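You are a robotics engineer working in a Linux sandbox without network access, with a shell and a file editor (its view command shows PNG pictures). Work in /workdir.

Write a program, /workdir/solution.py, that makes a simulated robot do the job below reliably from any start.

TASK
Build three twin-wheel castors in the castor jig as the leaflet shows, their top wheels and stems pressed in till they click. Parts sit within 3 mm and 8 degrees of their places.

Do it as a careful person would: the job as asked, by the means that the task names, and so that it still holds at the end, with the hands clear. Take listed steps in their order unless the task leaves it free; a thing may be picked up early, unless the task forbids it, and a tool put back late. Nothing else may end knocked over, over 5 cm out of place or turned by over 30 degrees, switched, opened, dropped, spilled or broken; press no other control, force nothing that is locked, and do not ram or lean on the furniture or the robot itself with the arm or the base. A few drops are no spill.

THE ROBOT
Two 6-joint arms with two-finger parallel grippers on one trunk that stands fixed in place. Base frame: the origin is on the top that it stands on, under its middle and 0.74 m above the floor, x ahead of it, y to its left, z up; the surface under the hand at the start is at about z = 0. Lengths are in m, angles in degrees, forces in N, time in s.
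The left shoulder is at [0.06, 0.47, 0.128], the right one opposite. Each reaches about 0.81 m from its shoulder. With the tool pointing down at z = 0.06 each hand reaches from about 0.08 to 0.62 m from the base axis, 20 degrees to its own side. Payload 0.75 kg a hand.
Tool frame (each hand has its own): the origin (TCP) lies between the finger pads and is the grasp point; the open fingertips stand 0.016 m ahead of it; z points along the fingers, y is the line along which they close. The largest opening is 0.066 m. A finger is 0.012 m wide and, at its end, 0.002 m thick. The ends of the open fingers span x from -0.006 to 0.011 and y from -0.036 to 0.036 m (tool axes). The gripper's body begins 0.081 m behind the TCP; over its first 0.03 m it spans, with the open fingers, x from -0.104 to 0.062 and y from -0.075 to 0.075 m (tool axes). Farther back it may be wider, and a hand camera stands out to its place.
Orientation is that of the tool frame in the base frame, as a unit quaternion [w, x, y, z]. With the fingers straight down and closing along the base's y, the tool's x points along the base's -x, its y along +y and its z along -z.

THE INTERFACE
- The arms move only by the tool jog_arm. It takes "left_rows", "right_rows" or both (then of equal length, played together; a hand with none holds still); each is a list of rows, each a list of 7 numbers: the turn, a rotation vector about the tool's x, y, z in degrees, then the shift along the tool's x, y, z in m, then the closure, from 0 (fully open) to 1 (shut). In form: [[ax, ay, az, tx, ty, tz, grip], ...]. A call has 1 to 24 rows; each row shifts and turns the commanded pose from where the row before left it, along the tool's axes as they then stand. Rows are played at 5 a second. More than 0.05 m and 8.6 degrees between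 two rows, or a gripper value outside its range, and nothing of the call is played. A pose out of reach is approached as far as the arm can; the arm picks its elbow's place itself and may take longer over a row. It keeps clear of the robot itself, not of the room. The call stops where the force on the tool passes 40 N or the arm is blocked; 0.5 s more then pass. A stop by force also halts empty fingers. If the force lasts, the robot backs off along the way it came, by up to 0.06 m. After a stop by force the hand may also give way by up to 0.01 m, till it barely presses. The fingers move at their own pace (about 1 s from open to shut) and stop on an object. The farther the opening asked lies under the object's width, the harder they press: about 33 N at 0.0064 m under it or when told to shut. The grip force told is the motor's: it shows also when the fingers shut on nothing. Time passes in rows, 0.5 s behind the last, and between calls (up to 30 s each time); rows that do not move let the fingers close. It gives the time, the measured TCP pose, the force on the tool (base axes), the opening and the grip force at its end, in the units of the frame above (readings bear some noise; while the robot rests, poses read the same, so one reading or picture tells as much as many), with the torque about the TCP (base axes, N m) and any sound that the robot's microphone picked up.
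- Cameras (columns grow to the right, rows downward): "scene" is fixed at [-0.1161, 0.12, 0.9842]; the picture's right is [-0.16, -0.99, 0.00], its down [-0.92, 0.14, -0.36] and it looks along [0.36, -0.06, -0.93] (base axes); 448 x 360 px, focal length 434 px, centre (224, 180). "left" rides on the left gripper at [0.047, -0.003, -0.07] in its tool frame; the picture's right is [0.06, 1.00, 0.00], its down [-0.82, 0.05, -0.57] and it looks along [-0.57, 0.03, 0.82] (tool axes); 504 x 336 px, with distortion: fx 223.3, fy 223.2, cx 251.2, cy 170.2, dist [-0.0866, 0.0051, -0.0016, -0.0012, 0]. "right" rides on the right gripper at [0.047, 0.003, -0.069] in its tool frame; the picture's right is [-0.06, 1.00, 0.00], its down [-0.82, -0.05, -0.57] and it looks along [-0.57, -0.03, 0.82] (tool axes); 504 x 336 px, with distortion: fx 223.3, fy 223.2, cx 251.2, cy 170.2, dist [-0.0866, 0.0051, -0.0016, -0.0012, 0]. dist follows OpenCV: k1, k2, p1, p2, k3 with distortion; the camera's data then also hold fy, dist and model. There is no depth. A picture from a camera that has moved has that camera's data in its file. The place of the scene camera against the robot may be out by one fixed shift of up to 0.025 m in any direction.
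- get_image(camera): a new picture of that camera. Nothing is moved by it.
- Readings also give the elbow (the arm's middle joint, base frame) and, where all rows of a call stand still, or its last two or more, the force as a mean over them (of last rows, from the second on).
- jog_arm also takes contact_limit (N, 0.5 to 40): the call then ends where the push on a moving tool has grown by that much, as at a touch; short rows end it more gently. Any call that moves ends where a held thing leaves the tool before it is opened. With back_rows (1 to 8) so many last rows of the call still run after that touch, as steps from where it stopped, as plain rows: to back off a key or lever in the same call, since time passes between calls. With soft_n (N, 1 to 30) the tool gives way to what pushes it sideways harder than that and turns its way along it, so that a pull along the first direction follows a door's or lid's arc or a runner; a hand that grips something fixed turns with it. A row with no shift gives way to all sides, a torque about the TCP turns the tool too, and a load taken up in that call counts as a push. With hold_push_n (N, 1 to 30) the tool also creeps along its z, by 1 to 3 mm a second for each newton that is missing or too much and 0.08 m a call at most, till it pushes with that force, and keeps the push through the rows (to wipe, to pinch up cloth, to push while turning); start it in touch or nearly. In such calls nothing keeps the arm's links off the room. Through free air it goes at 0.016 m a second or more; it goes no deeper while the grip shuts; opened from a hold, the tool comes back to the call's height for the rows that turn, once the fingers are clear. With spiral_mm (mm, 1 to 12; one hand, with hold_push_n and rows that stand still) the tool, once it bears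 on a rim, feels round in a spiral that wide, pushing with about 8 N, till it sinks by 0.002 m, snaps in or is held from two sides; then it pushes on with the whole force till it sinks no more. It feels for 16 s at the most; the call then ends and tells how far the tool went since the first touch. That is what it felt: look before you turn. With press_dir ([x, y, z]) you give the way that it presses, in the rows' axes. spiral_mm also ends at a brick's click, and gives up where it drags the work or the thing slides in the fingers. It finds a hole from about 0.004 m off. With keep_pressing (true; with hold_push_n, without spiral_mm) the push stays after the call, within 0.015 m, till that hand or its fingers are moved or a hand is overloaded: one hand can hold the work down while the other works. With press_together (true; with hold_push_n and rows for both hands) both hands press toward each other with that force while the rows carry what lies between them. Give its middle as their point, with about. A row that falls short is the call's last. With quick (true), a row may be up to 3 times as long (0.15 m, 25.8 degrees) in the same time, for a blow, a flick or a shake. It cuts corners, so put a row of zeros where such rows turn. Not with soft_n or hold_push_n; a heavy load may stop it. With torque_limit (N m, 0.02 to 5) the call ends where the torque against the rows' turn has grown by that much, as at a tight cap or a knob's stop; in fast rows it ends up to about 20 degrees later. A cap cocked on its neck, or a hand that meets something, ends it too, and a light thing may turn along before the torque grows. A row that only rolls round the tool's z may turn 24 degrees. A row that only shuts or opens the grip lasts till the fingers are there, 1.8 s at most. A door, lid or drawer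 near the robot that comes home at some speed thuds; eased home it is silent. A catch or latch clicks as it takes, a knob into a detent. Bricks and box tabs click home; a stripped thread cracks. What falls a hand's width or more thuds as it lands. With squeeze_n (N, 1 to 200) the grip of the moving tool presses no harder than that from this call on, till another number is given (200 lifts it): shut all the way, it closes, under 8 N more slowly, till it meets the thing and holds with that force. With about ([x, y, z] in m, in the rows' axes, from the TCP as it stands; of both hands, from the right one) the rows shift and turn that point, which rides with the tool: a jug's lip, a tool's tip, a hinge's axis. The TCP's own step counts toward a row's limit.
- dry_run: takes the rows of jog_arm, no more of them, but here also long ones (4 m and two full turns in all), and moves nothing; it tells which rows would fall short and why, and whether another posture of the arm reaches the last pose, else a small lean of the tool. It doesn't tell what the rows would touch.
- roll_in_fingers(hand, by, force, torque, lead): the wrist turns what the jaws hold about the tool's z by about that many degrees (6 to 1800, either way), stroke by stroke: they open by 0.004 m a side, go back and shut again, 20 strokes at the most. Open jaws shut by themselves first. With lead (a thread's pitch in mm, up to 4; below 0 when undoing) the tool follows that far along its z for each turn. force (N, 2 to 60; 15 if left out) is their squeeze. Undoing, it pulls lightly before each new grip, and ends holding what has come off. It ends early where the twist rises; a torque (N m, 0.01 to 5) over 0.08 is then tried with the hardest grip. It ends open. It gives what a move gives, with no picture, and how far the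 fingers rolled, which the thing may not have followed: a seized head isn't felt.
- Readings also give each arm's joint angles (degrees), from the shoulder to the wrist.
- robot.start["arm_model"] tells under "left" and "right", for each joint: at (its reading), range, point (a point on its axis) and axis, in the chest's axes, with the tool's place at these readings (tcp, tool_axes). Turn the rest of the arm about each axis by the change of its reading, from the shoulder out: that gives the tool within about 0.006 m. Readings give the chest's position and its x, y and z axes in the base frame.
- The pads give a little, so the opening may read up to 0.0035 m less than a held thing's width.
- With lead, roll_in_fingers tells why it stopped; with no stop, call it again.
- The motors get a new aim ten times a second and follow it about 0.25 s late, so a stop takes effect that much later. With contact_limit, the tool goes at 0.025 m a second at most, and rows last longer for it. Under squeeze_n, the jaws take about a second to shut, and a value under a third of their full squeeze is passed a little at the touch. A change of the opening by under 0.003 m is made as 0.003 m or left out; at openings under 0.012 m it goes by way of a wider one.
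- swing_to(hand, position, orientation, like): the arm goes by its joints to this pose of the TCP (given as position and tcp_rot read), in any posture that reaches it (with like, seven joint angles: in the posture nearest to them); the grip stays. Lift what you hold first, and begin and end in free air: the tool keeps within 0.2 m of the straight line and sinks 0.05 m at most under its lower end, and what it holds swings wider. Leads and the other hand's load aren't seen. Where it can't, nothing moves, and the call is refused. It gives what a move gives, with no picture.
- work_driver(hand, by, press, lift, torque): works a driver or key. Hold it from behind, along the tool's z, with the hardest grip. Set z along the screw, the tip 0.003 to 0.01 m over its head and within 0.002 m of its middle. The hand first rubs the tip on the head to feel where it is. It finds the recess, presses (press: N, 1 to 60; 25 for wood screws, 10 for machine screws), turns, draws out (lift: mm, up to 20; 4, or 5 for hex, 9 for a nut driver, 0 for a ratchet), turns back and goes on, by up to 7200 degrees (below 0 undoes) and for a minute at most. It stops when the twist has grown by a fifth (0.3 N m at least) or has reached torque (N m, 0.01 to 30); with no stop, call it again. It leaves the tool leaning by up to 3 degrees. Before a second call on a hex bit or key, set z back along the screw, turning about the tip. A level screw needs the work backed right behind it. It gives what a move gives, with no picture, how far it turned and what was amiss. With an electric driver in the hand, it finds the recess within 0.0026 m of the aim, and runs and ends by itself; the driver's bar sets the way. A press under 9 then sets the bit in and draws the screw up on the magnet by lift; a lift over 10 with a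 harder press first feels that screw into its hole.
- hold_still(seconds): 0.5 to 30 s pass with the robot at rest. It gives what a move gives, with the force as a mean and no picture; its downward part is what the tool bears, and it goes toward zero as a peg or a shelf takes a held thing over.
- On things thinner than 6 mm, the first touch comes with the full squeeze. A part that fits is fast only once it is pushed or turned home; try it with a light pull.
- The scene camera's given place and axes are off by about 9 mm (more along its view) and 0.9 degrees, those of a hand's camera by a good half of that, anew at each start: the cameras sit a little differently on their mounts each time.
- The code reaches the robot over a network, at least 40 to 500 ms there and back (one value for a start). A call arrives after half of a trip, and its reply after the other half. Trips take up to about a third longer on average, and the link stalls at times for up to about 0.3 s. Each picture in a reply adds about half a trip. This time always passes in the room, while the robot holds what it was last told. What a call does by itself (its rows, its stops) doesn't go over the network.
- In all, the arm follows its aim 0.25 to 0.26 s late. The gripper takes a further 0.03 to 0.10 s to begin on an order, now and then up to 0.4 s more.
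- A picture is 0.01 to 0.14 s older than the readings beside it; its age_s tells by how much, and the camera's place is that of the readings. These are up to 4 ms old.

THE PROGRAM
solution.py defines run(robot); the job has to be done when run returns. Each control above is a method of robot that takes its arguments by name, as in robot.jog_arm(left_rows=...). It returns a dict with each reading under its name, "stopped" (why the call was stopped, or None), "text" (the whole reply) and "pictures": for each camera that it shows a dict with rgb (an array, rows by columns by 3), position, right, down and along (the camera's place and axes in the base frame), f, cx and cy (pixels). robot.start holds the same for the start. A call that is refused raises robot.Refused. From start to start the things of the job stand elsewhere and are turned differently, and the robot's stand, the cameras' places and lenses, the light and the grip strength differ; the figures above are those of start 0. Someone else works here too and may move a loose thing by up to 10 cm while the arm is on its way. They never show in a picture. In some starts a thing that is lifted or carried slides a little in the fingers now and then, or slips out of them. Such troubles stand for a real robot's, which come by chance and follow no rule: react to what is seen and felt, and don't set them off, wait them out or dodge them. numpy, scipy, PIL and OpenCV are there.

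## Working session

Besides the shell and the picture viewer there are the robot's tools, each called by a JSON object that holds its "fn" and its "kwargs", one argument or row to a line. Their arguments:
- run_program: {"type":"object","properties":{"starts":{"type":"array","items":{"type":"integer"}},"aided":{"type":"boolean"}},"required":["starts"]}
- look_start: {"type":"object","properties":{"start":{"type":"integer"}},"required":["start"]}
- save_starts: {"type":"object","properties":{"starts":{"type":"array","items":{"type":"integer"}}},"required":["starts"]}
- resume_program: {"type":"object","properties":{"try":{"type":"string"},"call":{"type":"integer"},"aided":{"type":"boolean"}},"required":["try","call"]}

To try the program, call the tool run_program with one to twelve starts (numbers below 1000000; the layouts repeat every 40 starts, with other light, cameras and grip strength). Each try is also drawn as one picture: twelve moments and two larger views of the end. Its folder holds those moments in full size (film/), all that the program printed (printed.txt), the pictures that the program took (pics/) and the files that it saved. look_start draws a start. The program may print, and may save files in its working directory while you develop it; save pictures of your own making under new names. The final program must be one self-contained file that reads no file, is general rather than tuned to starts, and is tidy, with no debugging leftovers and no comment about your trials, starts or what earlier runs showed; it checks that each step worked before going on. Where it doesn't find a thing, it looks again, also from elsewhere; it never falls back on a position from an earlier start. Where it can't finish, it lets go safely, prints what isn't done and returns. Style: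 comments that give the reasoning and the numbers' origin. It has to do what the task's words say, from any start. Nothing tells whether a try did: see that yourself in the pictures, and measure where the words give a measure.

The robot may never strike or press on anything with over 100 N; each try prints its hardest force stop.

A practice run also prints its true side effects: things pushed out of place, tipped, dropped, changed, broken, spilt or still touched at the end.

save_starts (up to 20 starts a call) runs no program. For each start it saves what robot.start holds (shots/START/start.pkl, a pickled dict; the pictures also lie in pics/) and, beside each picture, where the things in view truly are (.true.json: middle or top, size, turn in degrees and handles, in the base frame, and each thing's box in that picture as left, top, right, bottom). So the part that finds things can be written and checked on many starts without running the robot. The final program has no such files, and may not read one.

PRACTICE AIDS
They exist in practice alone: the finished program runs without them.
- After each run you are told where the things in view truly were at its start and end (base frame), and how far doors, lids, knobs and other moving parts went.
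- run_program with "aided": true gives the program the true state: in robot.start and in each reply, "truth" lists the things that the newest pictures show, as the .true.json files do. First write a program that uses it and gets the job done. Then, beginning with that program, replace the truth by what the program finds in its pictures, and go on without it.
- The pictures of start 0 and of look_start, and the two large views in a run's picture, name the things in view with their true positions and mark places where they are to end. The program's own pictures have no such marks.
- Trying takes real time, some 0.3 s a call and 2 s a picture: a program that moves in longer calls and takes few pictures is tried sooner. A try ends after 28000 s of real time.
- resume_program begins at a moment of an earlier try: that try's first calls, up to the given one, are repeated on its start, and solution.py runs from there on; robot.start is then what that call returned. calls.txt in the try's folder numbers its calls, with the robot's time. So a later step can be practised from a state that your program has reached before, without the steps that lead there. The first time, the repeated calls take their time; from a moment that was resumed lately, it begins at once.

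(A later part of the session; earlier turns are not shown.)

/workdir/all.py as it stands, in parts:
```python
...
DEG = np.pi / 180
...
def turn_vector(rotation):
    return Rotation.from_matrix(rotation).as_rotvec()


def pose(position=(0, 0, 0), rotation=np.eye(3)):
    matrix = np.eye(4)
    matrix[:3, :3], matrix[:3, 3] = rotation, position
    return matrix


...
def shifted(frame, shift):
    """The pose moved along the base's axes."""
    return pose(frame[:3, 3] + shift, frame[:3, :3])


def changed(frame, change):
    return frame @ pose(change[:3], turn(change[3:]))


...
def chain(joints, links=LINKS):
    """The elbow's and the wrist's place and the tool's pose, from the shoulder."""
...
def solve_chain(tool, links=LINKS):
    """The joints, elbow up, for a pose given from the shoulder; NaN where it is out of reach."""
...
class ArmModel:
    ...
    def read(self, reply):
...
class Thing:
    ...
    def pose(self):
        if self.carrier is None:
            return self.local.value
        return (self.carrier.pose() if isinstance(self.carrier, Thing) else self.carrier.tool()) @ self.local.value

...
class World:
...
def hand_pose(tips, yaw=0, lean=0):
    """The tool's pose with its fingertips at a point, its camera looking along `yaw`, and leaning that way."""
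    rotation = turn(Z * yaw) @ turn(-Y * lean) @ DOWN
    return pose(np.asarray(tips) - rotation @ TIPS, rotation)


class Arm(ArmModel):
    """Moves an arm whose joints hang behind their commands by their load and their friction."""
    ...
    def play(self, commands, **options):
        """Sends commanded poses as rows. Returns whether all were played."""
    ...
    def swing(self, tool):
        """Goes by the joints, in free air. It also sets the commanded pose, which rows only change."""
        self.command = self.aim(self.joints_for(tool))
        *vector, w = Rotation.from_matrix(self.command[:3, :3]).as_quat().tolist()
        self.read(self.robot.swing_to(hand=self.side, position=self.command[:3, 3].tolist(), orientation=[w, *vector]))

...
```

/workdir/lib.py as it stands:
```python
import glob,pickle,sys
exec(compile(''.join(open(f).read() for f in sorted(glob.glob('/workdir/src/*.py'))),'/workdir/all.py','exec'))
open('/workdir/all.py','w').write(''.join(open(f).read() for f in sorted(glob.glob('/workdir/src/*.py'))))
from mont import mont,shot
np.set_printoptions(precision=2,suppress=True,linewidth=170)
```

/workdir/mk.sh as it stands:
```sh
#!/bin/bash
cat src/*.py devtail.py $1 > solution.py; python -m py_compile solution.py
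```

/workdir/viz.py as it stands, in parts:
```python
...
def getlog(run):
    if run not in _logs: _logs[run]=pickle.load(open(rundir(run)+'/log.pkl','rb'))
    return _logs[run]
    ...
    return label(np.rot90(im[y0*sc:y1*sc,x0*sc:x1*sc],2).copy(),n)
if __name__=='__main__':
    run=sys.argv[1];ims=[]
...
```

View /workdir/v/a.png

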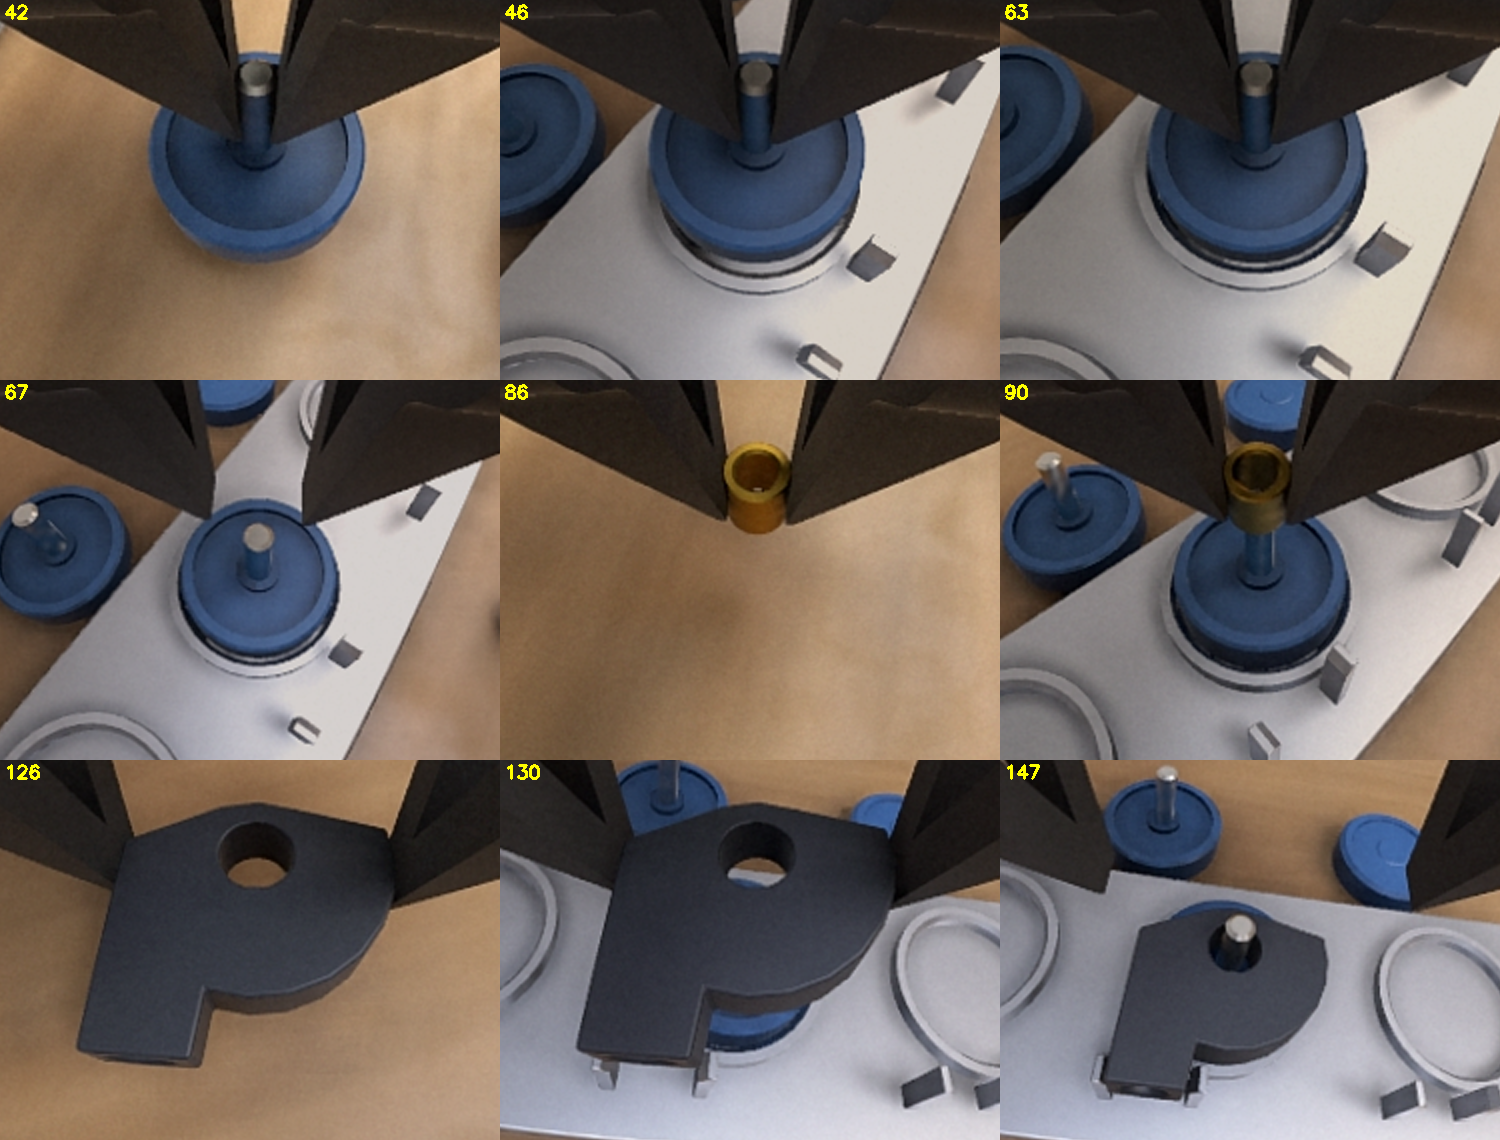

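```bash
cd /workdir && cat e2.py; grep -v '^$' runs/010_start0/printed.txt | head -60; python - <<'E'
from viz import *
L=getlog('010')
print(len(L));print(L[10][2]['text'])
E
```

```text
def main(robot):
    W=World();a=Arm(robot,'left',W);M=[]
    T=hand_pose([.25,.03,.15],-60*DEG)
    def ramp(tag,dq,n,rows=1,pre=1.0):
        a.swing(T);q=solve_chain(shifted(a.command,-a.shoulder));dq=np.array(dq)*DEG
        q=q+np.sign(dq)*pre*DEG;a.play([shifted(chain(q)[2],a.shoulder)]*3);Q=[a.joints-q]
        for k in range(n):
            a.play([shifted(chain(q+dq*(i+1)/rows)[2],a.shoulder) for i in range(rows)]+[shifted(chain(q+dq)[2],a.shoulder)]);q=q+dq;Q.append(a.joints-q)
        d=np.diff(Q,axis=0)/DEG;print(tag,dq/DEG,rows,'sd',d.std(0),'lag',np.mean(Q,0)/DEG,'sd lag',np.std(Q,0)/DEG);M.append((tag,dq,np.array(Q)))
    for s in(.05,.1,.2,.4,.8): ramp('j4',[0,0,0,0,s,0],14)
    for s in(.2,.8): ramp('j5',[0,0,0,0,0,s],14)
    ramp('j4',[0,0,0,0,.4,0],14,8)
    ramp('j3',[0,0,0,.15,0,0],14)
    for s in(.1,.4): ramp('j1',[0,s,0,0,0,0],14,pre=1.5)
    pickle.dump(M,open('m.pkl','wb'))
j4 [0.   0.   0.   0.   0.05 0.  ] 1 sd [0.01 0.03 0.05 0.04 0.17 0.01] lag [ 0.    0.7   0.71 -0.05 -0.24  0.01] sd lag [0.01 0.05 0.05 0.03 0.2  0.01]
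j4 [0.  0.  0.  0.  0.1 0. ] 1 sd [0.01 0.02 0.03 0.03 0.12 0.02] lag [-0.02  0.76  0.61 -0.12 -0.18 -0.02] sd lag [0.01 0.03 0.04 0.04 0.13 0.01]
j4 [0.  0.  0.  0.  0.2 0. ] 1 sd [0.02 0.05 0.1  0.05 0.27 0.02] lag [ 0.01  0.78  0.83 -0.11 -0.33  0.02] sd lag [0.02 0.04 0.07 0.08 0.19 0.02]
j4 [0.  0.  0.  0.  0.4 0. ] 1 sd [0.02 0.07 0.11 0.04 0.31 0.05] lag [ 0.01  0.78  0.71 -0.06 -0.18  0.03] sd lag [0.02 0.06 0.14 0.04 0.19 0.03]
j4 [0.  0.  0.  0.  0.8 0. ] 1 sd [0.03 0.04 0.08 0.05 0.32 0.04] lag [-0.    0.81  0.67 -0.02 -0.27  0.03] sd lag [0.03 0.03 0.05 0.05 0.2  0.04]
j5 [0.  0.  0.  0.  0.  0.2] 1 sd [0.02 0.05 0.09 0.07 0.16 0.21] lag [-0.03  0.84  0.63  0.04 -0.01 -0.37] sd lag [0.02 0.05 0.1  0.06 0.13 0.15]
j5 [0.  0.  0.  0.  0.  0.8] 1 sd [0.04 0.05 0.09 0.1  0.18 0.19] lag [-0.02  0.81  0.64 -0.03 -0.11 -0.19] sd lag [0.02 0.05 0.07 0.07 0.15 0.15]
j4 [0.  0.  0.  0.  0.4 0. ] 8 sd [0.02 0.04 0.09 0.08 0.27 0.11] lag [-0.08  0.81  0.95  0.13 -0.26 -0.05] sd lag [0.09 0.07 0.25 0.16 0.18 0.25]
j3 [0.   0.   0.   0.15 0.   0.  ] 1 sd [0.03 0.07 0.09 0.21 0.13 0.05] lag [-0.19  0.72  0.7  -0.22  0.05 -0.25] sd lag [0.03 0.05 0.12 0.18 0.11 0.07]
j1 [0.  0.1 0.  0.  0.  0. ] 1 sd [0.03 0.12 0.11 0.05 0.21 0.03] lag [-0.14  0.42  0.61 -0.07 -0.15 -0.13] sd lag [0.03 0.11 0.08 0.05 0.17 0.03]
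j1 [0.  0.4 0.  0.  0.  0. ] 1 sd [0.03 0.25 0.1  0.09 0.38 0.05] lag [-0.1   0.33  0.72 -0.05 -0.1  -0.06] sd lag [0.02 0.17 0.15 0.06 0.24 0.04]
177
time_s: 10.7
left_position: [0.2492, 0.0326, 0.1688]
left_tcp_rot: [-0.008, 0.5, 0.866, 0.006]
left_wrist_force: [-2.6, 6.6, -2.3]
left_torque: [-0.14, 0.05, -0.02]
left_grip_width: 0.066
left_grasp_force: 0.0
left_joint angles: [66.6, 25.0, 0.0, 66.2, 0.0, 90.0, 6.6]
left_elbow: [0.1319, 0.304, 0.3751]
right_position: [0.3224, -0.1434, 0.2509]
right_tcp_rot: [-0.007, -0.004, 1.0, -0.008]
right_wrist_force: [-0.8, -2.2, -0.7]
right_torque: [0.03, -0.02, -0.02]
right_grip_width: 0.066
right_grasp_force: 0.1
right_joint angles: [51.2, 13.2, 0.0, 68.3, 0.1, 99.7, 50.7]
right_elbow: [0.1389, -0.3708, 0.4061]
left joints allow a turn about the tool's z of: [180.0, -160.0]
chest position: [-0.0001, -0.0, 0.1282]
chest axes: [[1.0, 0.0, 0.0], [0.0, 1.0, 0.0], [0.0, 0.0, 1.0]]
```

```bash
cd /workdir && python - <<'E'
from viz import *
L=getlog('010')
def pr(a,b):
    for n in range(a,b):
        r=L[n][2];print(n,L[n][0][:4],r['time_s'],np.array(r['left_position'])*1000,r['left_tcp_rot'],r['left_joint angles'],r['left_torque'])
pr(1,17);print();pr(33,49)
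print(L[35][1]);print(L[35][2].keys())
E
```

```text
1 swin 1.3 [250.6  29.7 169.3] [-0.001, 0.496, 0.868, 0.0] [66.6, 24.9, 0.0, 66.2, 0.0, 89.0, 7.1] [0.06, 0.13, 0.1]
2 jog_ 2.6 [250.   30.4 169.5] [-0.003, 0.5, 0.866, 0.002] [66.6, 24.9, 0.0, 66.1, 0.0, 89.4, 6.6] [-0.14, 0.03, -0.07]
3 jog_ 3.6 [250.   30.5 169.4] [-0.003, 0.5, 0.866, 0.002] [66.6, 25.0, 0.0, 66.1, 0.0, 89.4, 6.6] [-0.12, 0.03, -0.01]
4 jog_ 4.6 [250.   30.5 169.4] [-0.003, 0.5, 0.866, 0.002] [66.6, 25.0, 0.0, 66.2, 0.0, 89.4, 6.6] [-0.1, 0.02, 0.01]
5 jog_ 5.6 [250.   30.5 169.3] [-0.003, 0.5, 0.866, 0.002] [66.6, 25.0, 0.0, 66.2, 0.0, 89.4, 6.6] [-0.12, 0.04, -0.01]
6 jog_ 6.6 [250.   30.5 169.3] [-0.004, 0.5, 0.866, 0.002] [66.6, 25.0, 0.0, 66.2, 0.0, 89.4, 6.6] [0.03, 0.12, -0.03]
7 jog_ 7.6 [250.   30.6 169.1] [-0.004, 0.5, 0.866, 0.002] [66.6, 25.0, 0.0, 66.2, 0.0, 89.4, 6.6] [-0.01, 0.05, 0.0]
8 jog_ 8.7 [249.8  30.7 169.1] [-0.004, 0.5, 0.866, 0.002] [66.6, 25.0, 0.0, 66.2, 0.1, 89.4, 6.6] [-0.06, -0.11, 0.03]
9 jog_ 9.7 [249.8  30.8 169. ] [-0.004, 0.5, 0.866, 0.002] [66.6, 25.0, 0.0, 66.2, 0.1, 89.4, 6.6] [-0.04, -0.09, 0.02]
10 jog_ 10.7 [249.2  32.6 168.8] [-0.008, 0.5, 0.866, 0.006] [66.6, 25.0, 0.0, 66.2, 0.0, 90.0, 6.6] [-0.14, 0.05, -0.02]
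11 jog_ 11.7 [249.1  32.8 168.8] [-0.009, 0.5, 0.866, 0.006] [66.6, 25.0, 0.0, 66.2, 0.0, 90.1, 6.6] [-0.13, 0.02, -0.01]
12 jog_ 12.7 [249.1  32.8 168.8] [-0.009, 0.5, 0.866, 0.006] [66.6, 25.0, 0.0, 66.2, 0.0, 90.1, 6.6] [-0.05, 0.08, -0.03]
13 jog_ 13.7 [249.1  32.7 168.8] [-0.009, 0.5, 0.866, 0.006] [66.6, 25.0, 0.0, 66.2, 0.0, 90.1, 6.6] [-0.02, 0.11, -0.03]
14 jog_ 14.7 [249.1  32.7 168.8] [-0.009, 0.5, 0.866, 0.006] [66.6, 25.0, 0.0, 66.2, 0.0, 90.1, 6.6] [-0.12, 0.07, -0.01]
15 jog_ 15.8 [249.1  32.7 168.8] [-0.009, 0.5, 0.866, 0.006] [66.6, 25.0, 0.0, 66.2, 0.0, 90.1, 6.6] [-0.14, 0.04, -0.01]
16 jog_ 16.8 [249.1  32.7 168.8] [-0.009, 0.5, 0.866, 0.006] [66.6, 25.0, 0.0, 66.2, 0.0, 90.1, 6.6] [-0.14, 0.03, -0.03]

33 swin 34.0 [251.   28.1 168.9] [0.001, 0.5, 0.866, -0.001] [66.6, 25.1, 0.0, 66.0, 0.0, 88.9, 6.6] [0.08, 0.11, -0.09]
34 jog_ 35.2 [250.3  30.1 167.9] [-0.003, 0.5, 0.866, 0.002] [66.6, 25.1, 0.0, 66.3, 0.0, 89.1, 6.6] [-0.08, -0.12, -0.02]
35 jog_ 36.2 [250.2  30.2 167.8] [-0.004, 0.5, 0.866, 0.002] [66.6, 25.1, 0.0, 66.3, 0.0, 89.2, 6.6] [0.04, -0.05, 0.0]
36 jog_ 37.2 [249.3  32.3 167.7] [-0.008, 0.5, 0.866, 0.006] [66.6, 25.1, 0.0, 66.3, 0.0, 89.8, 6.6] [-0.13, 0.04, -0.02]
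37 jog_ 38.3 [249.3  32.4 167.7] [-0.008, 0.5, 0.866, 0.006] [66.6, 25.1, 0.0, 66.3, 0.0, 89.8, 6.6] [0.01, 0.08, 0.0]
38 jog_ 39.3 [248.9  33.2 167.8] [-0.01, 0.5, 0.866, 0.007] [66.6, 25.1, 0.0, 66.3, 0.1, 90.1, 6.6] [-0.08, -0.11, 0.03]
39 jog_ 40.3 [248.9  33.2 167.8] [-0.01, 0.5, 0.866, 0.007] [66.6, 25.1, 0.0, 66.3, 0.1, 90.1, 6.6] [-0.09, -0.08, 0.04]
40 jog_ 41.3 [248.4  34.3 167.6] [-0.012, 0.5, 0.866, 0.008] [66.6, 25.1, 0.0, 66.3, 0.1, 90.4, 6.6] [-0.05, -0.12, 0.04]
41 jog_ 42.3 [247.8  34.9 167.9] [-0.015, 0.5, 0.866, 0.01] [66.6, 25.1, 0.0, 66.3, 0.1, 90.7, 6.6] [-0.05, -0.15, 0.0]
42 jog_ 43.3 [247.8  35.  167.9] [-0.015, 0.5, 0.866, 0.01] [66.6, 25.1, 0.0, 66.3, 0.1, 90.7, 6.5] [0.01, -0.07, 0.0]
43 jog_ 44.4 [247.3  36.1 168.1] [-0.018, 0.5, 0.866, 0.011] [66.6, 25.1, 0.0, 66.3, 0.2, 91.1, 6.5] [0.01, -0.12, 0.04]
44 jog_ 45.4 [246.6  37.5 167.8] [-0.021, 0.5, 0.866, 0.013] [66.6, 25.1, 0.0, 66.3, 0.2, 91.5, 6.5] [-0.06, -0.12, 0.05]
45 jog_ 46.4 [246.8  37.1 167.6] [-0.02, 0.5, 0.866, 0.013] [66.6, 25.1, 0.0, 66.3, 0.2, 91.4, 6.5] [0.16, -0.02, 0.04]
46 jog_ 47.4 [246.4  38.2 168. ] [-0.022, 0.5, 0.866, 0.014] [66.6, 25.1, 0.0, 66.3, 0.2, 91.7, 6.5] [-0.06, -0.16, -0.01]
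47 jog_ 48.4 [246.5  37.9 168. ] [-0.022, 0.5, 0.866, 0.014] [66.6, 25.1, 0.0, 66.3, 0.2, 91.6, 6.5] [0.14, -0.02, 0.06]
48 jog_ 49.5 [245.3  40.9 168. ] [-0.028, 0.5, 0.866, 0.019] [66.6, 25.0, 0.0, 66.3, 0.2, 92.5, 6.5] [-0.17, 0.02, -0.01]
{'left_rows': [[-0.022989033712351396, 0.19867436756908916, -6.895660481990432e-16, 0.0006924627078802315, 8.01263330080515e-05, -1.2166407392932843e-06, 0], [-9.176159945445578e-18, 2.1653638280527024e-17, 1.377851721939358e-15, 0.0, 0.0, 0.0, 0]]}
dict_keys(['stopped', 'text', 'time_s', 'left_position', 'left_tcp_rot', 'left_wrist_force', 'left_torque', 'left_grip_width', 'left_grasp_force', 'left_joint angles', 'left_elbow', 'right_position', 'right_tcp_rot', 'right_wrist_force', 'right_torque', 'right_grip_width', 'right_grasp_force', 'right_joint angles', 'right_elbow', "left joints allow a turn about the tool's z of", 'chest position', 'chest axes', 'pictures'])
```

```bash
cd /workdir && cat > t3.py <<'E'
from viz import *
L=getlog('010')
sh=np.array([.06,.47,.128])
def rd(r):
    w,*v=r['left_tcp_rot'];return pose(r['left_position'],Rotation.from_quat([*v,w]).as_matrix())
def jac(q):
    T=chain(q)[2];return np.stack([np.r_[(chain(q+d)[2]-T)[:3,3],turn_vector(chain(q+d)[2][:3,:3]@T[:3,:3].T)]/1e-6 for d in np.eye(6)*1e-6],1)
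cmd=None;out=[]
for n,(name,a,r) in enumerate(L):
    if name=='swing_to': w,*v=a['orientation'];cmd=pose(a['position'],Rotation.from_quat([*v,w]).as_matrix())
    elif name=='jog_arm':
        for row in a['left_rows']: cmd=changed(cmd,np.r_[row[3:6],np.array(row[:3])*DEG])
    else: out.append(None);continue
    q=solve_chain(shifted(rd(r),-sh));qc=solve_chain(shifted(cmd,-sh));tau=jac(q).T@np.r_[r['left_wrist_force'],r['left_torque']]
    out.append((q,qc,tau))
if __name__=='__main__':
  for n in list(range(1,17))+list(range(33,49)):
    q,qc,tau=out[n];print(n,(qc-q)/DEG,tau,round(q[4]/DEG,2))
E
python t3.py
```

```text
1 [-0.04 -0.6  -0.81  0.07 -0.39  0.47] [-0.17  1.56  4.15 -0.21  2.81 -0.1 ] 88.9
2 [ 0.02 -0.66 -0.69  0.02  0.22  0.01] [ 0.21 -0.21 -0.21  0.04 -0.15  0.07] 89.3
3 [ 0.01 -0.64 -0.74  0.02  0.3   0.01] [-0.22 -0.42 -0.13 -0.16  0.05  0.01] 89.26
4 [ 0.01 -0.64 -0.74  0.02  0.35  0.01] [-0.19 -0.37 -0.02 -0.14  0.13 -0.01] 89.26
5 [ 0.01 -0.64 -0.76  0.02  0.42  0.01] [-0.12 -0.36 -0.09 -0.13  0.06  0.01] 89.24
6 [-0.02 -0.71 -0.64  0.09  0.34 -0.02] [-0.15 -0.89 -1.54 -0.15 -0.79  0.03] 89.38
7 [-0.02 -0.69 -0.71  0.09  0.44 -0.02] [-0.27 -1.39 -1.86 -0.16 -0.85  0.  ] 89.33
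8 [-0.   -0.65 -0.77  0.09  0.51 -0.01] [ 0.05 -0.17 -0.53  0.09 -0.43 -0.03] 89.31
9 [-0.01 -0.63 -0.82  0.09  0.59 -0.01] [-0.28 -1.18 -1.28 -0.06 -0.51 -0.02] 89.28
10 [ 0.01 -0.71 -0.74 -0.01 -0.    0.01] [ 0.09  0.7   2.03 -0.05  1.3   0.02] 89.92
11 [-0.02 -0.73 -0.71  0.06 -0.06 -0.02] [-0.29  0.4   1.35 -0.19  0.87  0.01] 90.02
12 [-0.02 -0.73 -0.71  0.06 -0.01 -0.02] [ 0.17  0.92  2.01 -0.01  1.22  0.03] 90.02
13 [-0.01 -0.76 -0.67  0.06  0.03 -0.01] [-0.1   0.03  1.35 -0.14  1.17  0.03] 90.04
14 [-0.01 -0.76 -0.67  0.06  0.08 -0.01] [-0.18  0.58  0.89 -0.18  0.4   0.01] 90.04
15 [-0.01 -0.76 -0.67  0.06  0.13 -0.01] [-0.01  0.54  0.64 -0.09  0.19  0.01] 90.04
16 [-0.01 -0.76 -0.67  0.06  0.18 -0.01] [-0.91  0.2   0.72 -0.45  0.43  0.03] 90.04
33 [ 0.01 -0.78 -0.61  0.02 -0.16  0.01] [-0.36 -0.03  0.84 -0.18  0.82  0.09] 88.68
34 [-0.   -0.76 -0.83  0.02  0.47 -0.  ] [-0.17 -0.44 -0.72  0.02 -0.46  0.02] 89.05
35 [-0.02 -0.8  -0.78  0.09  0.57 -0.03] [ 0.12 -0.52 -1.93  0.11 -1.37 -0.  ] 89.15
36 [ 0.01 -0.79 -0.83 -0.01  0.16  0.01] [ 0.05  0.13  0.89 -0.06  0.62  0.02] 89.76
37 [ 0.01 -0.77 -0.86 -0.01  0.37  0.01] [ 0.28 -1.19 -1.87  0.05 -0.93  0.  ] 89.74
38 [-0.   -0.76 -0.85  0.04  0.31 -0.01] [ 0.22  0.18  0.28  0.15  0.06 -0.03] 90.01
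39 [-0.   -0.76 -0.85  0.04  0.51 -0.01] [-0.17 -0.04  0.05 -0.05 -0.01 -0.04] 90.01
40 [-0.02 -0.69 -1.01  0.08  0.54 -0.02] [-0.3   0.42  0.25 -0.05 -0.08 -0.04] 90.17
41 [ 0.01 -0.84 -0.73  0.11  0.19  0.01] [-0.02  0.22  0.42  0.11  0.17 -0.  ] 90.72
42 [ 0.   -0.82 -0.76  0.1   0.41  0.  ] [ 0.22 -0.07 -1.38  0.16 -1.16 -0.  ] 90.71
43 [-0.04 -0.81 -0.74  0.22  0.23 -0.04] [ 0.1  -0.01 -0.72  0.14 -0.63 -0.04] 91.08
44 [-0.04 -0.79 -0.85  0.24  0.11 -0.04] [-0.15  0.73  1.59  0.    0.89 -0.05] 91.41
45 [-0.01 -0.82 -0.84  0.17  0.42 -0.01] [-0.18 -0.27 -2.41 -0.02 -1.82 -0.04] 91.3
46 [-0.04 -0.75 -0.88  0.21  0.34 -0.04] [0.01 0.05 0.36 0.13 0.2  0.  ] 91.58
47 [-0.04 -0.82 -0.76  0.21  0.5  -0.04] [-0.24 -0.46 -2.04 -0.06 -1.41 -0.06] 91.62
48 [-0.03 -0.79 -0.84  0.16 -0.15 -0.03] [ 0.01  1.33  3.57 -0.07  2.22  0.02] 92.46
```

```bash
cd /workdir && sed -n 1,6p runs/010_start0/calls.txt | cut -c1-300; python - <<'E'
from t3 import *
import itertools
# joint readings against commanded joints over each ramp
starts=[n for n,e in enumerate(L) if e[0]=='swing_to']
for s in starts:
    J=np.array([L[n][2]['left_joint angles'] for n in range(s+1,s+16)]);C=np.array([out[n][1] for n in range(s+1,s+16)])/DEG
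    Q=np.c_[-J[:,0],J[:,1]-78.69,J[:,3]+11.31,-J[:,4],J[:,5],-J[:,6]]
    q=np.array([out[n][0] for n in range(s+1,s+16)])/DEG
    j=np.abs(C[-1]-C[0]).argmax();print(s,'joint',j,'step',round((C[1]-C[0])[j],2),'offs',(Q-q).mean(0))
    D=C-Q+(Q-q).mean(0)
    for k in sorted({j,3,4}): print('   ',k,D[:,k].round(1))
E
```

```text
1 1.3 s swing_to
2 2.6 s jog_arm
3 3.6 s jog_arm
4 4.6 s jog_arm
5 5.6 s jog_arm
6 6.6 s jog_arm
1 joint 4 step 0.05 offs [-0.    0.13 22.49  0.04  0.09 -0.01]
    3 [0.  0.  0.  0.  0.  0.  0.1 0.1 0.  0.  0.  0.  0.  0.  0. ]
    4 [ 0.2  0.3  0.3  0.4  0.4  0.5  0.5  0.6  0.  -0.   0.   0.1  0.1  0.2  0.2]
17 joint 4 step 0.1 offs [ 0.02  0.09 22.49 -0.01  0.07  0.02]
    3 [-0.  -0.   0.1  0.1  0.1  0.1  0.1  0.1  0.1  0.2  0.2  0.2  0.2  0.2  0.2]
    4 [ 0.1  0.2 -0.   0.1  0.2 -0.   0.1  0.3  0.4  0.3  0.3  0.1  0.2  0.2  0.3]
33 joint 4 step 0.2 offs [-0.01  0.14 22.49 -0.    0.06  0.03]
    3 [-0.  -0.  -0.  -0.   0.1  0.1  0.1  0.1  0.1  0.2  0.2  0.2  0.2  0.2  0.2]
    4 [ 0.5  0.6  0.2  0.4  0.3  0.5  0.4  0.3  0.5  0.3  0.1  0.4  0.3  0.6 -0.1]
49 joint 4 step 0.4 offs [-0.01  0.15 22.47 -0.03  0.1   0.06]
    3 [-0.   0.1  0.1  0.1  0.1  0.1  0.1  0.1  0.1  0.1  0.1  0.1  0.1  0.1  0.1]
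    4 [ 0.1  0.2  0.3 -0.1  0.2  0.3 -0.2  0.3  0.   0.4  0.1  0.3  0.2  0.   0.4]
65 joint 4 step 0.8 offs [ 0.    0.12 22.5   0.    0.05 -0.01]
    3 [0.1 0.1 0.  0.  0.  0.  0.  0.  0.  0.  0.  0.  0.  0.  0. ]
    4 [ 0.3  0.5 -0.   0.2  0.6 -0.   0.2  0.3  0.6 -0.   0.2  0.3  0.5  0.6  0.2]
81 joint 5 step 0.2 offs [ 0.03  0.09 22.52  0.    0.04  0.05]
    3 [-0.1 -0.1 -0.1 -0.1 -0.1  0.   0.   0.   0.   0.   0.   0.   0.   0.  -0.2]
    4 [ 0.1  0.1 -0.1  0.3  0.2 -0.2 -0.1 -0.  -0.   0.1  0.1  0.1  0.1  0.1 -0. ]
    5 [0.4 0.6 0.4 0.3 0.5 0.4 0.3 0.5 0.7 0.2 0.1 0.3 0.5 0.7 0.3]
97 joint 5 step 0.8 offs [ 0.02  0.12 22.46 -0.01  0.1   0.04]
    3 [ 0.1 -0.   0.1  0.2  0.1  0.1  0.1 -0.1 -0.  -0.   0.1 -0.  -0.   0.1 -0.1]
    4 [ 0.   0.1 -0.1  0.3  0.4  0.2  0.1  0.   0.   0.   0.   0.1 -0.1  0.2  0.2]
    5 [ 0.4  0.2  0.1  0.1  0.1  0.   0.2  0.2  0.1  0.   0.2  0.1 -0.1  0.3  0.3]
113 joint 4 step 0.4 offs [ 0.    0.08 22.52 -0.01  0.03  0.07]
    3 [ 0.1  0.1  0.1 -0.   0.1 -0.  -0.2 -0.2 -0.1 -0.3 -0.2 -0.3 -0.3 -0.3 -0.4]
    4 [0.1 0.5 0.4 0.1 0.4 0.1 0.3 0.2 0.1 0.4 0.4 0.2 0.6 0.5 0.3]
129 joint 3 step 0.15 offs [-0.01  0.13 22.46  0.03  0.09  0.04]
    3 [-0.1  0.1  0.2  0.2  0.3  0.3  0.4  0.1  0.2  0.4  0.3  0.3  0.2  0.4 -0.1]
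    4 [ 0.   0.   0.   0.  -0.1 -0.2 -0.2  0.2  0.1  0.  -0.1 -0.1 -0.2 -0.2 -0.1]
145 joint 1 step 0.1 offs [ 0.02  0.11 22.49 -0.01  0.1   0.03]
    1 [-0.5 -0.4 -0.3 -0.2 -0.5 -0.4 -0.5 -0.6 -0.5 -0.5 -0.4 -0.3 -0.2 -0.4 -0.3]
    3 [-0.  -0.  -0.  -0.   0.2  0.1  0.1  0.1  0.1  0.1  0.1  0.1  0.1  0.1  0.1]
    4 [ 0.   0.4  0.4  0.5  0.1  0.2  0.   0.   0.1  0.3  0.   0.1  0.1 -0.1 -0.1]
161 joint 1 step 0.4 offs [-0.    0.12 22.48 -0.01  0.07  0.04]
    1 [-0.4 -0.3 -0.6 -0.3 -0.6 -0.3 -0.2 -0.4 -0.3 -0.2 -0.2 -0.3 -0.1 -0.4 -0.1]
    3 [ 0.1  0.1  0.1  0.1  0.1  0.1  0.1  0.1 -0.  -0.  -0.   0.1 -0.  -0.  -0. ]
    4 [-0.   0.2 -0.4  0.2 -0.2  0.2  0.5  0.1  0.2  0.2  0.4  0.1  0.2 -0.1  0.2]
```

```bash
cd /workdir && cat > e4.py <<'E'
def main(robot):
    W=World();a=Arm(robot,'left',W)
    T=hand_pose([.25,.03,.17],-60*DEG)
    def J():
        j=np.array(robot.log[-1][2]['left_joint angles']);return np.array([-j[0],j[1]-78.81,j[3]-11.18,-j[4],j[5]-.08,-j[6]])
    def P(q): return shifted(chain(q)[2],a.shoulder)
    def swing(C):
        a.command=C;*v,w=Rotation.from_matrix(C[:3,:3]).as_quat().tolist();a.read(robot.swing_to(hand='left',position=C[:3,3].tolist(),orientation=[w,*v]))
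    def ramp(tag,dq,how,n=12):
        a.swing(T);q=solve_chain(shifted(a.command,-a.shoulder));dq=np.array(dq)*DEG
        q=q+np.sign(dq)*1.5*DEG;a.play([P(q)]*3);Q=[J()-q/DEG]
        for k in range(n):
            how(q,dq);q=q+dq;Q.append(J()-q/DEG)
        Q=np.array(Q);print(tag,'sd step',np.diff(Q,axis=0).std(0),'\n   j1',Q[:,1].round(1),'\n   j4',Q[:,4].round(1))
    d1=[0,.3,0,0,0,0];d4=[0,0,0,0,.2,0]
    for d in(d1,d4):
        ramp('swing',d,lambda q,dq:swing(P(q+dq)))
        ramp('1row',d,lambda q,dq:a.play([P(q+dq)]))
        ramp('1row+5',d,lambda q,dq:a.play([P(q+dq)]*6))
        ramp('20rows',d,lambda q,dq:a.play([P(q+dq*(i+1)/20) for i in range(20)]))
        ramp('contact',d,lambda q,dq:a.play([P(q+dq)],contact_limit=40))
    print('\n'*3000)
E
./mk.sh e4.py
```

```text
(no output)
```

{"fn": "run_program", "kwargs": {
  "starts": [0]
}}

```text
start 0: the program ran to its end; ended at 236 s after 140 calls; force stops 0; side effects: none; picture: runs/011_start0/film.png
truly, at the start (base frame, m): axle wheel middle [0.135, 0.007, 0.021], turned -167.0 degrees; brass bush middle [0.218, -0.043, 0.008], turned 101.0 degrees; castor yoke middle [0.349, 0.171, 0.008], turned -78.0 degrees; axle wheel middle [0.373, 0.031, 0.021], turned -169.0 degrees; brass bush middle [0.14, 0.089, 0.008], turned 93.0 degrees; castor yoke middle [0.401, 0.266, 0.008], turned -125.0 degrees; axle wheel middle [0.245, 0.323, 0.021], turned 21.0 degrees; brass bush middle [0.217, 0.266, 0.008], turned 86.0 degrees; castor yoke middle [0.352, 0.425, 0.008], turned -111.0 degrees; snap wheel middle [0.374, -0.074, 0.008], turned 71.0 degrees; castor stem middle [0.237, -0.215, 0.021], turned -90.0 degrees; snap wheel middle [0.102, -0.23, 0.008], turned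 166.0 degrees; castor stem middle [0.237, -0.261, 0.021], turned -90.0 degrees; snap wheel middle [0.351, -0.219, 0.008], turned -122.0 degrees; castor stem middle [0.237, -0.306, 0.021], turned -90.0 degrees; leaflet middle [0.586, 0.045, 0.133], turned -86.0 degrees
truly, at the end (base frame, m): axle wheel middle [0.135, 0.007, 0.021], turned -167.0 degrees; brass bush middle [0.218, -0.043, 0.008], turned 101.0 degrees; castor yoke middle [0.349, 0.171, 0.008], turned -78.0 degrees; axle wheel middle [0.373, 0.031, 0.021], turned -169.0 degrees; brass bush middle [0.14, 0.089, 0.008], turned 93.0 degrees; castor yoke middle [0.401, 0.266, 0.008], turned -125.0 degrees; axle wheel middle [0.245, 0.323, 0.021], turned 21.0 degrees; brass bush middle [0.217, 0.266, 0.008], turned 86.0 degrees; castor yoke middle [0.352, 0.425, 0.008], turned -111.0 degrees; snap wheel middle [0.374, -0.074, 0.008], turned 71.0 degrees; castor stem middle [0.237, -0.215, 0.021], turned -90.0 degrees; snap wheel middle [0.102, -0.23, 0.008], turned 166.0 degrees; castor stem middle [0.237, -0.261, 0.021], turned -90.0 degrees; snap wheel middle [0.351, -0.219, 0.008], turned -122.0 degrees; castor stem middle [0.237, -0.306, 0.021], turned -90.0 degrees; leaflet middle [0.586, 0.045, 0.133], turned -86.0 degrees
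```

```bash
cd /workdir && grep -v '^$' runs/011*/printed.txt | head -60
```

```text
swing sd step [0.03 0.2  0.06 0.08 0.2  0.04] 
   j1 [0.1 0.5 0.3 0.3 0.3 0.4 0.4 0.5 0.2 0.5 0.2 0.2 0.3] 
   j4 [-0.4 -0.  -0.2 -0.2 -0.2 -0.2 -0.1 -0.1 -0.4 -0.1 -0.4 -0.4 -0.3]
1row sd step [0.   0.18 0.06 0.06 0.14 0.04] 
   j1 [0.6 0.3 0.5 0.2 0.2 0.2 0.4 0.4 0.3 0.6 0.7 0.6 0.5] 
   j4 [-0.  -0.2 -0.1 -0.3 -0.3 -0.4 -0.2 -0.2 -0.1  0.1  0.2  0.1 -0.1]
1row+5 sd step [0.03 0.28 0.04 0.07 0.3  0.03] 
   j1 [0.6 0.4 0.7 0.4 0.1 0.6 0.5 0.6 0.3 0.4 0.3 0.2 0.7] 
   j4 [ 0.4  0.2  0.3 -0.1 -0.2  0.2 -0.   0.1 -0.3 -0.3 -0.3 -0.4  0.3]
20rows sd step [0.04 0.12 0.09 0.09 0.26 0.06] 
   j1 [ 0.9  0.6  0.3 -0.  -0.1 -0.2 -0.4 -0.7 -0.8 -0.9 -0.8 -1.  -1.3] 
   j4 [ 0.2 -0.4 -0.1 -0.4 -0.5 -0.5 -0.8 -0.9 -0.8 -1.  -0.7 -1.  -1.3]
contact sd step [0.03 0.19 0.09 0.   0.21 0.  ] 
   j1 [0.7 0.4 0.2 0.3 0.2 0.4 0.3 0.4 0.4 0.4 0.2 0.3 0.7] 
   j4 [ 0.1 -0.1 -0.2 -0.1 -0.3 -0.1 -0.3 -0.  -0.2  0.1 -0.1 -0.   0.3]
swing sd step [0.03 0.04 0.07 0.05 0.39 0.03] 
   j1 [1.7 1.6 1.6 1.6 1.6 1.6 1.6 1.5 1.5 1.5 1.5 1.5 1.5] 
   j4 [-0.5 -0.1 -0.3 -0.4 -0.6 -0.6  0.2 -0.  -0.2 -0.1 -0.3 -0.5  0.4]
1row sd step [0.03 0.04 0.04 0.12 0.34 0.  ] 
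   j1 [1.5 1.5 1.4 1.4 1.4 1.4 1.4 1.4 1.4 1.4 1.4 1.3 1.3] 
   j4 [-0.2 -0.4 -0.1 -0.2 -0.  -0.2 -0.4  0.1 -0.1 -0.3 -0.5  0.3 -0. ]
1row+5 sd step [0.03 0.04 0.09 0.07 0.32 0.  ] 
   j1 [1.3 1.3 1.3 1.3 1.2 1.2 1.2 1.2 1.2 1.2 1.2 1.2 1.1] 
   j4 [-0.2 -0.4 -0.1 -0.3  0.4  0.2 -0.   0.3 -0.  -0.3 -0.  -0.2 -0.5]
20rows sd step [0.05 0.11 0.24 0.08 0.34 0.06] 
   j1 [1.1 1.1 1.1 1.1 1.2 1.4 1.4 1.5 1.7 1.9 2.2 2.5 2.6] 
   j4 [-0.3 -0.1  0.7  0.4  0.2  0.6  0.3  0.3  0.6  0.8  1.1  1.6  1.3]
contact sd step [0.03 0.05 0.12 0.   0.18 0.  ] 
   j1 [1.9 1.8 1.7 1.7 1.6 1.6 1.6 1.5 1.5 1.5 1.5 1.4 1.4] 
   j4 [-0.2 -0.2 -0.4 -0.5 -0.4 -0.  -0.  -0.1 -0.  -0.3 -0.5 -0.7 -0.7]
```

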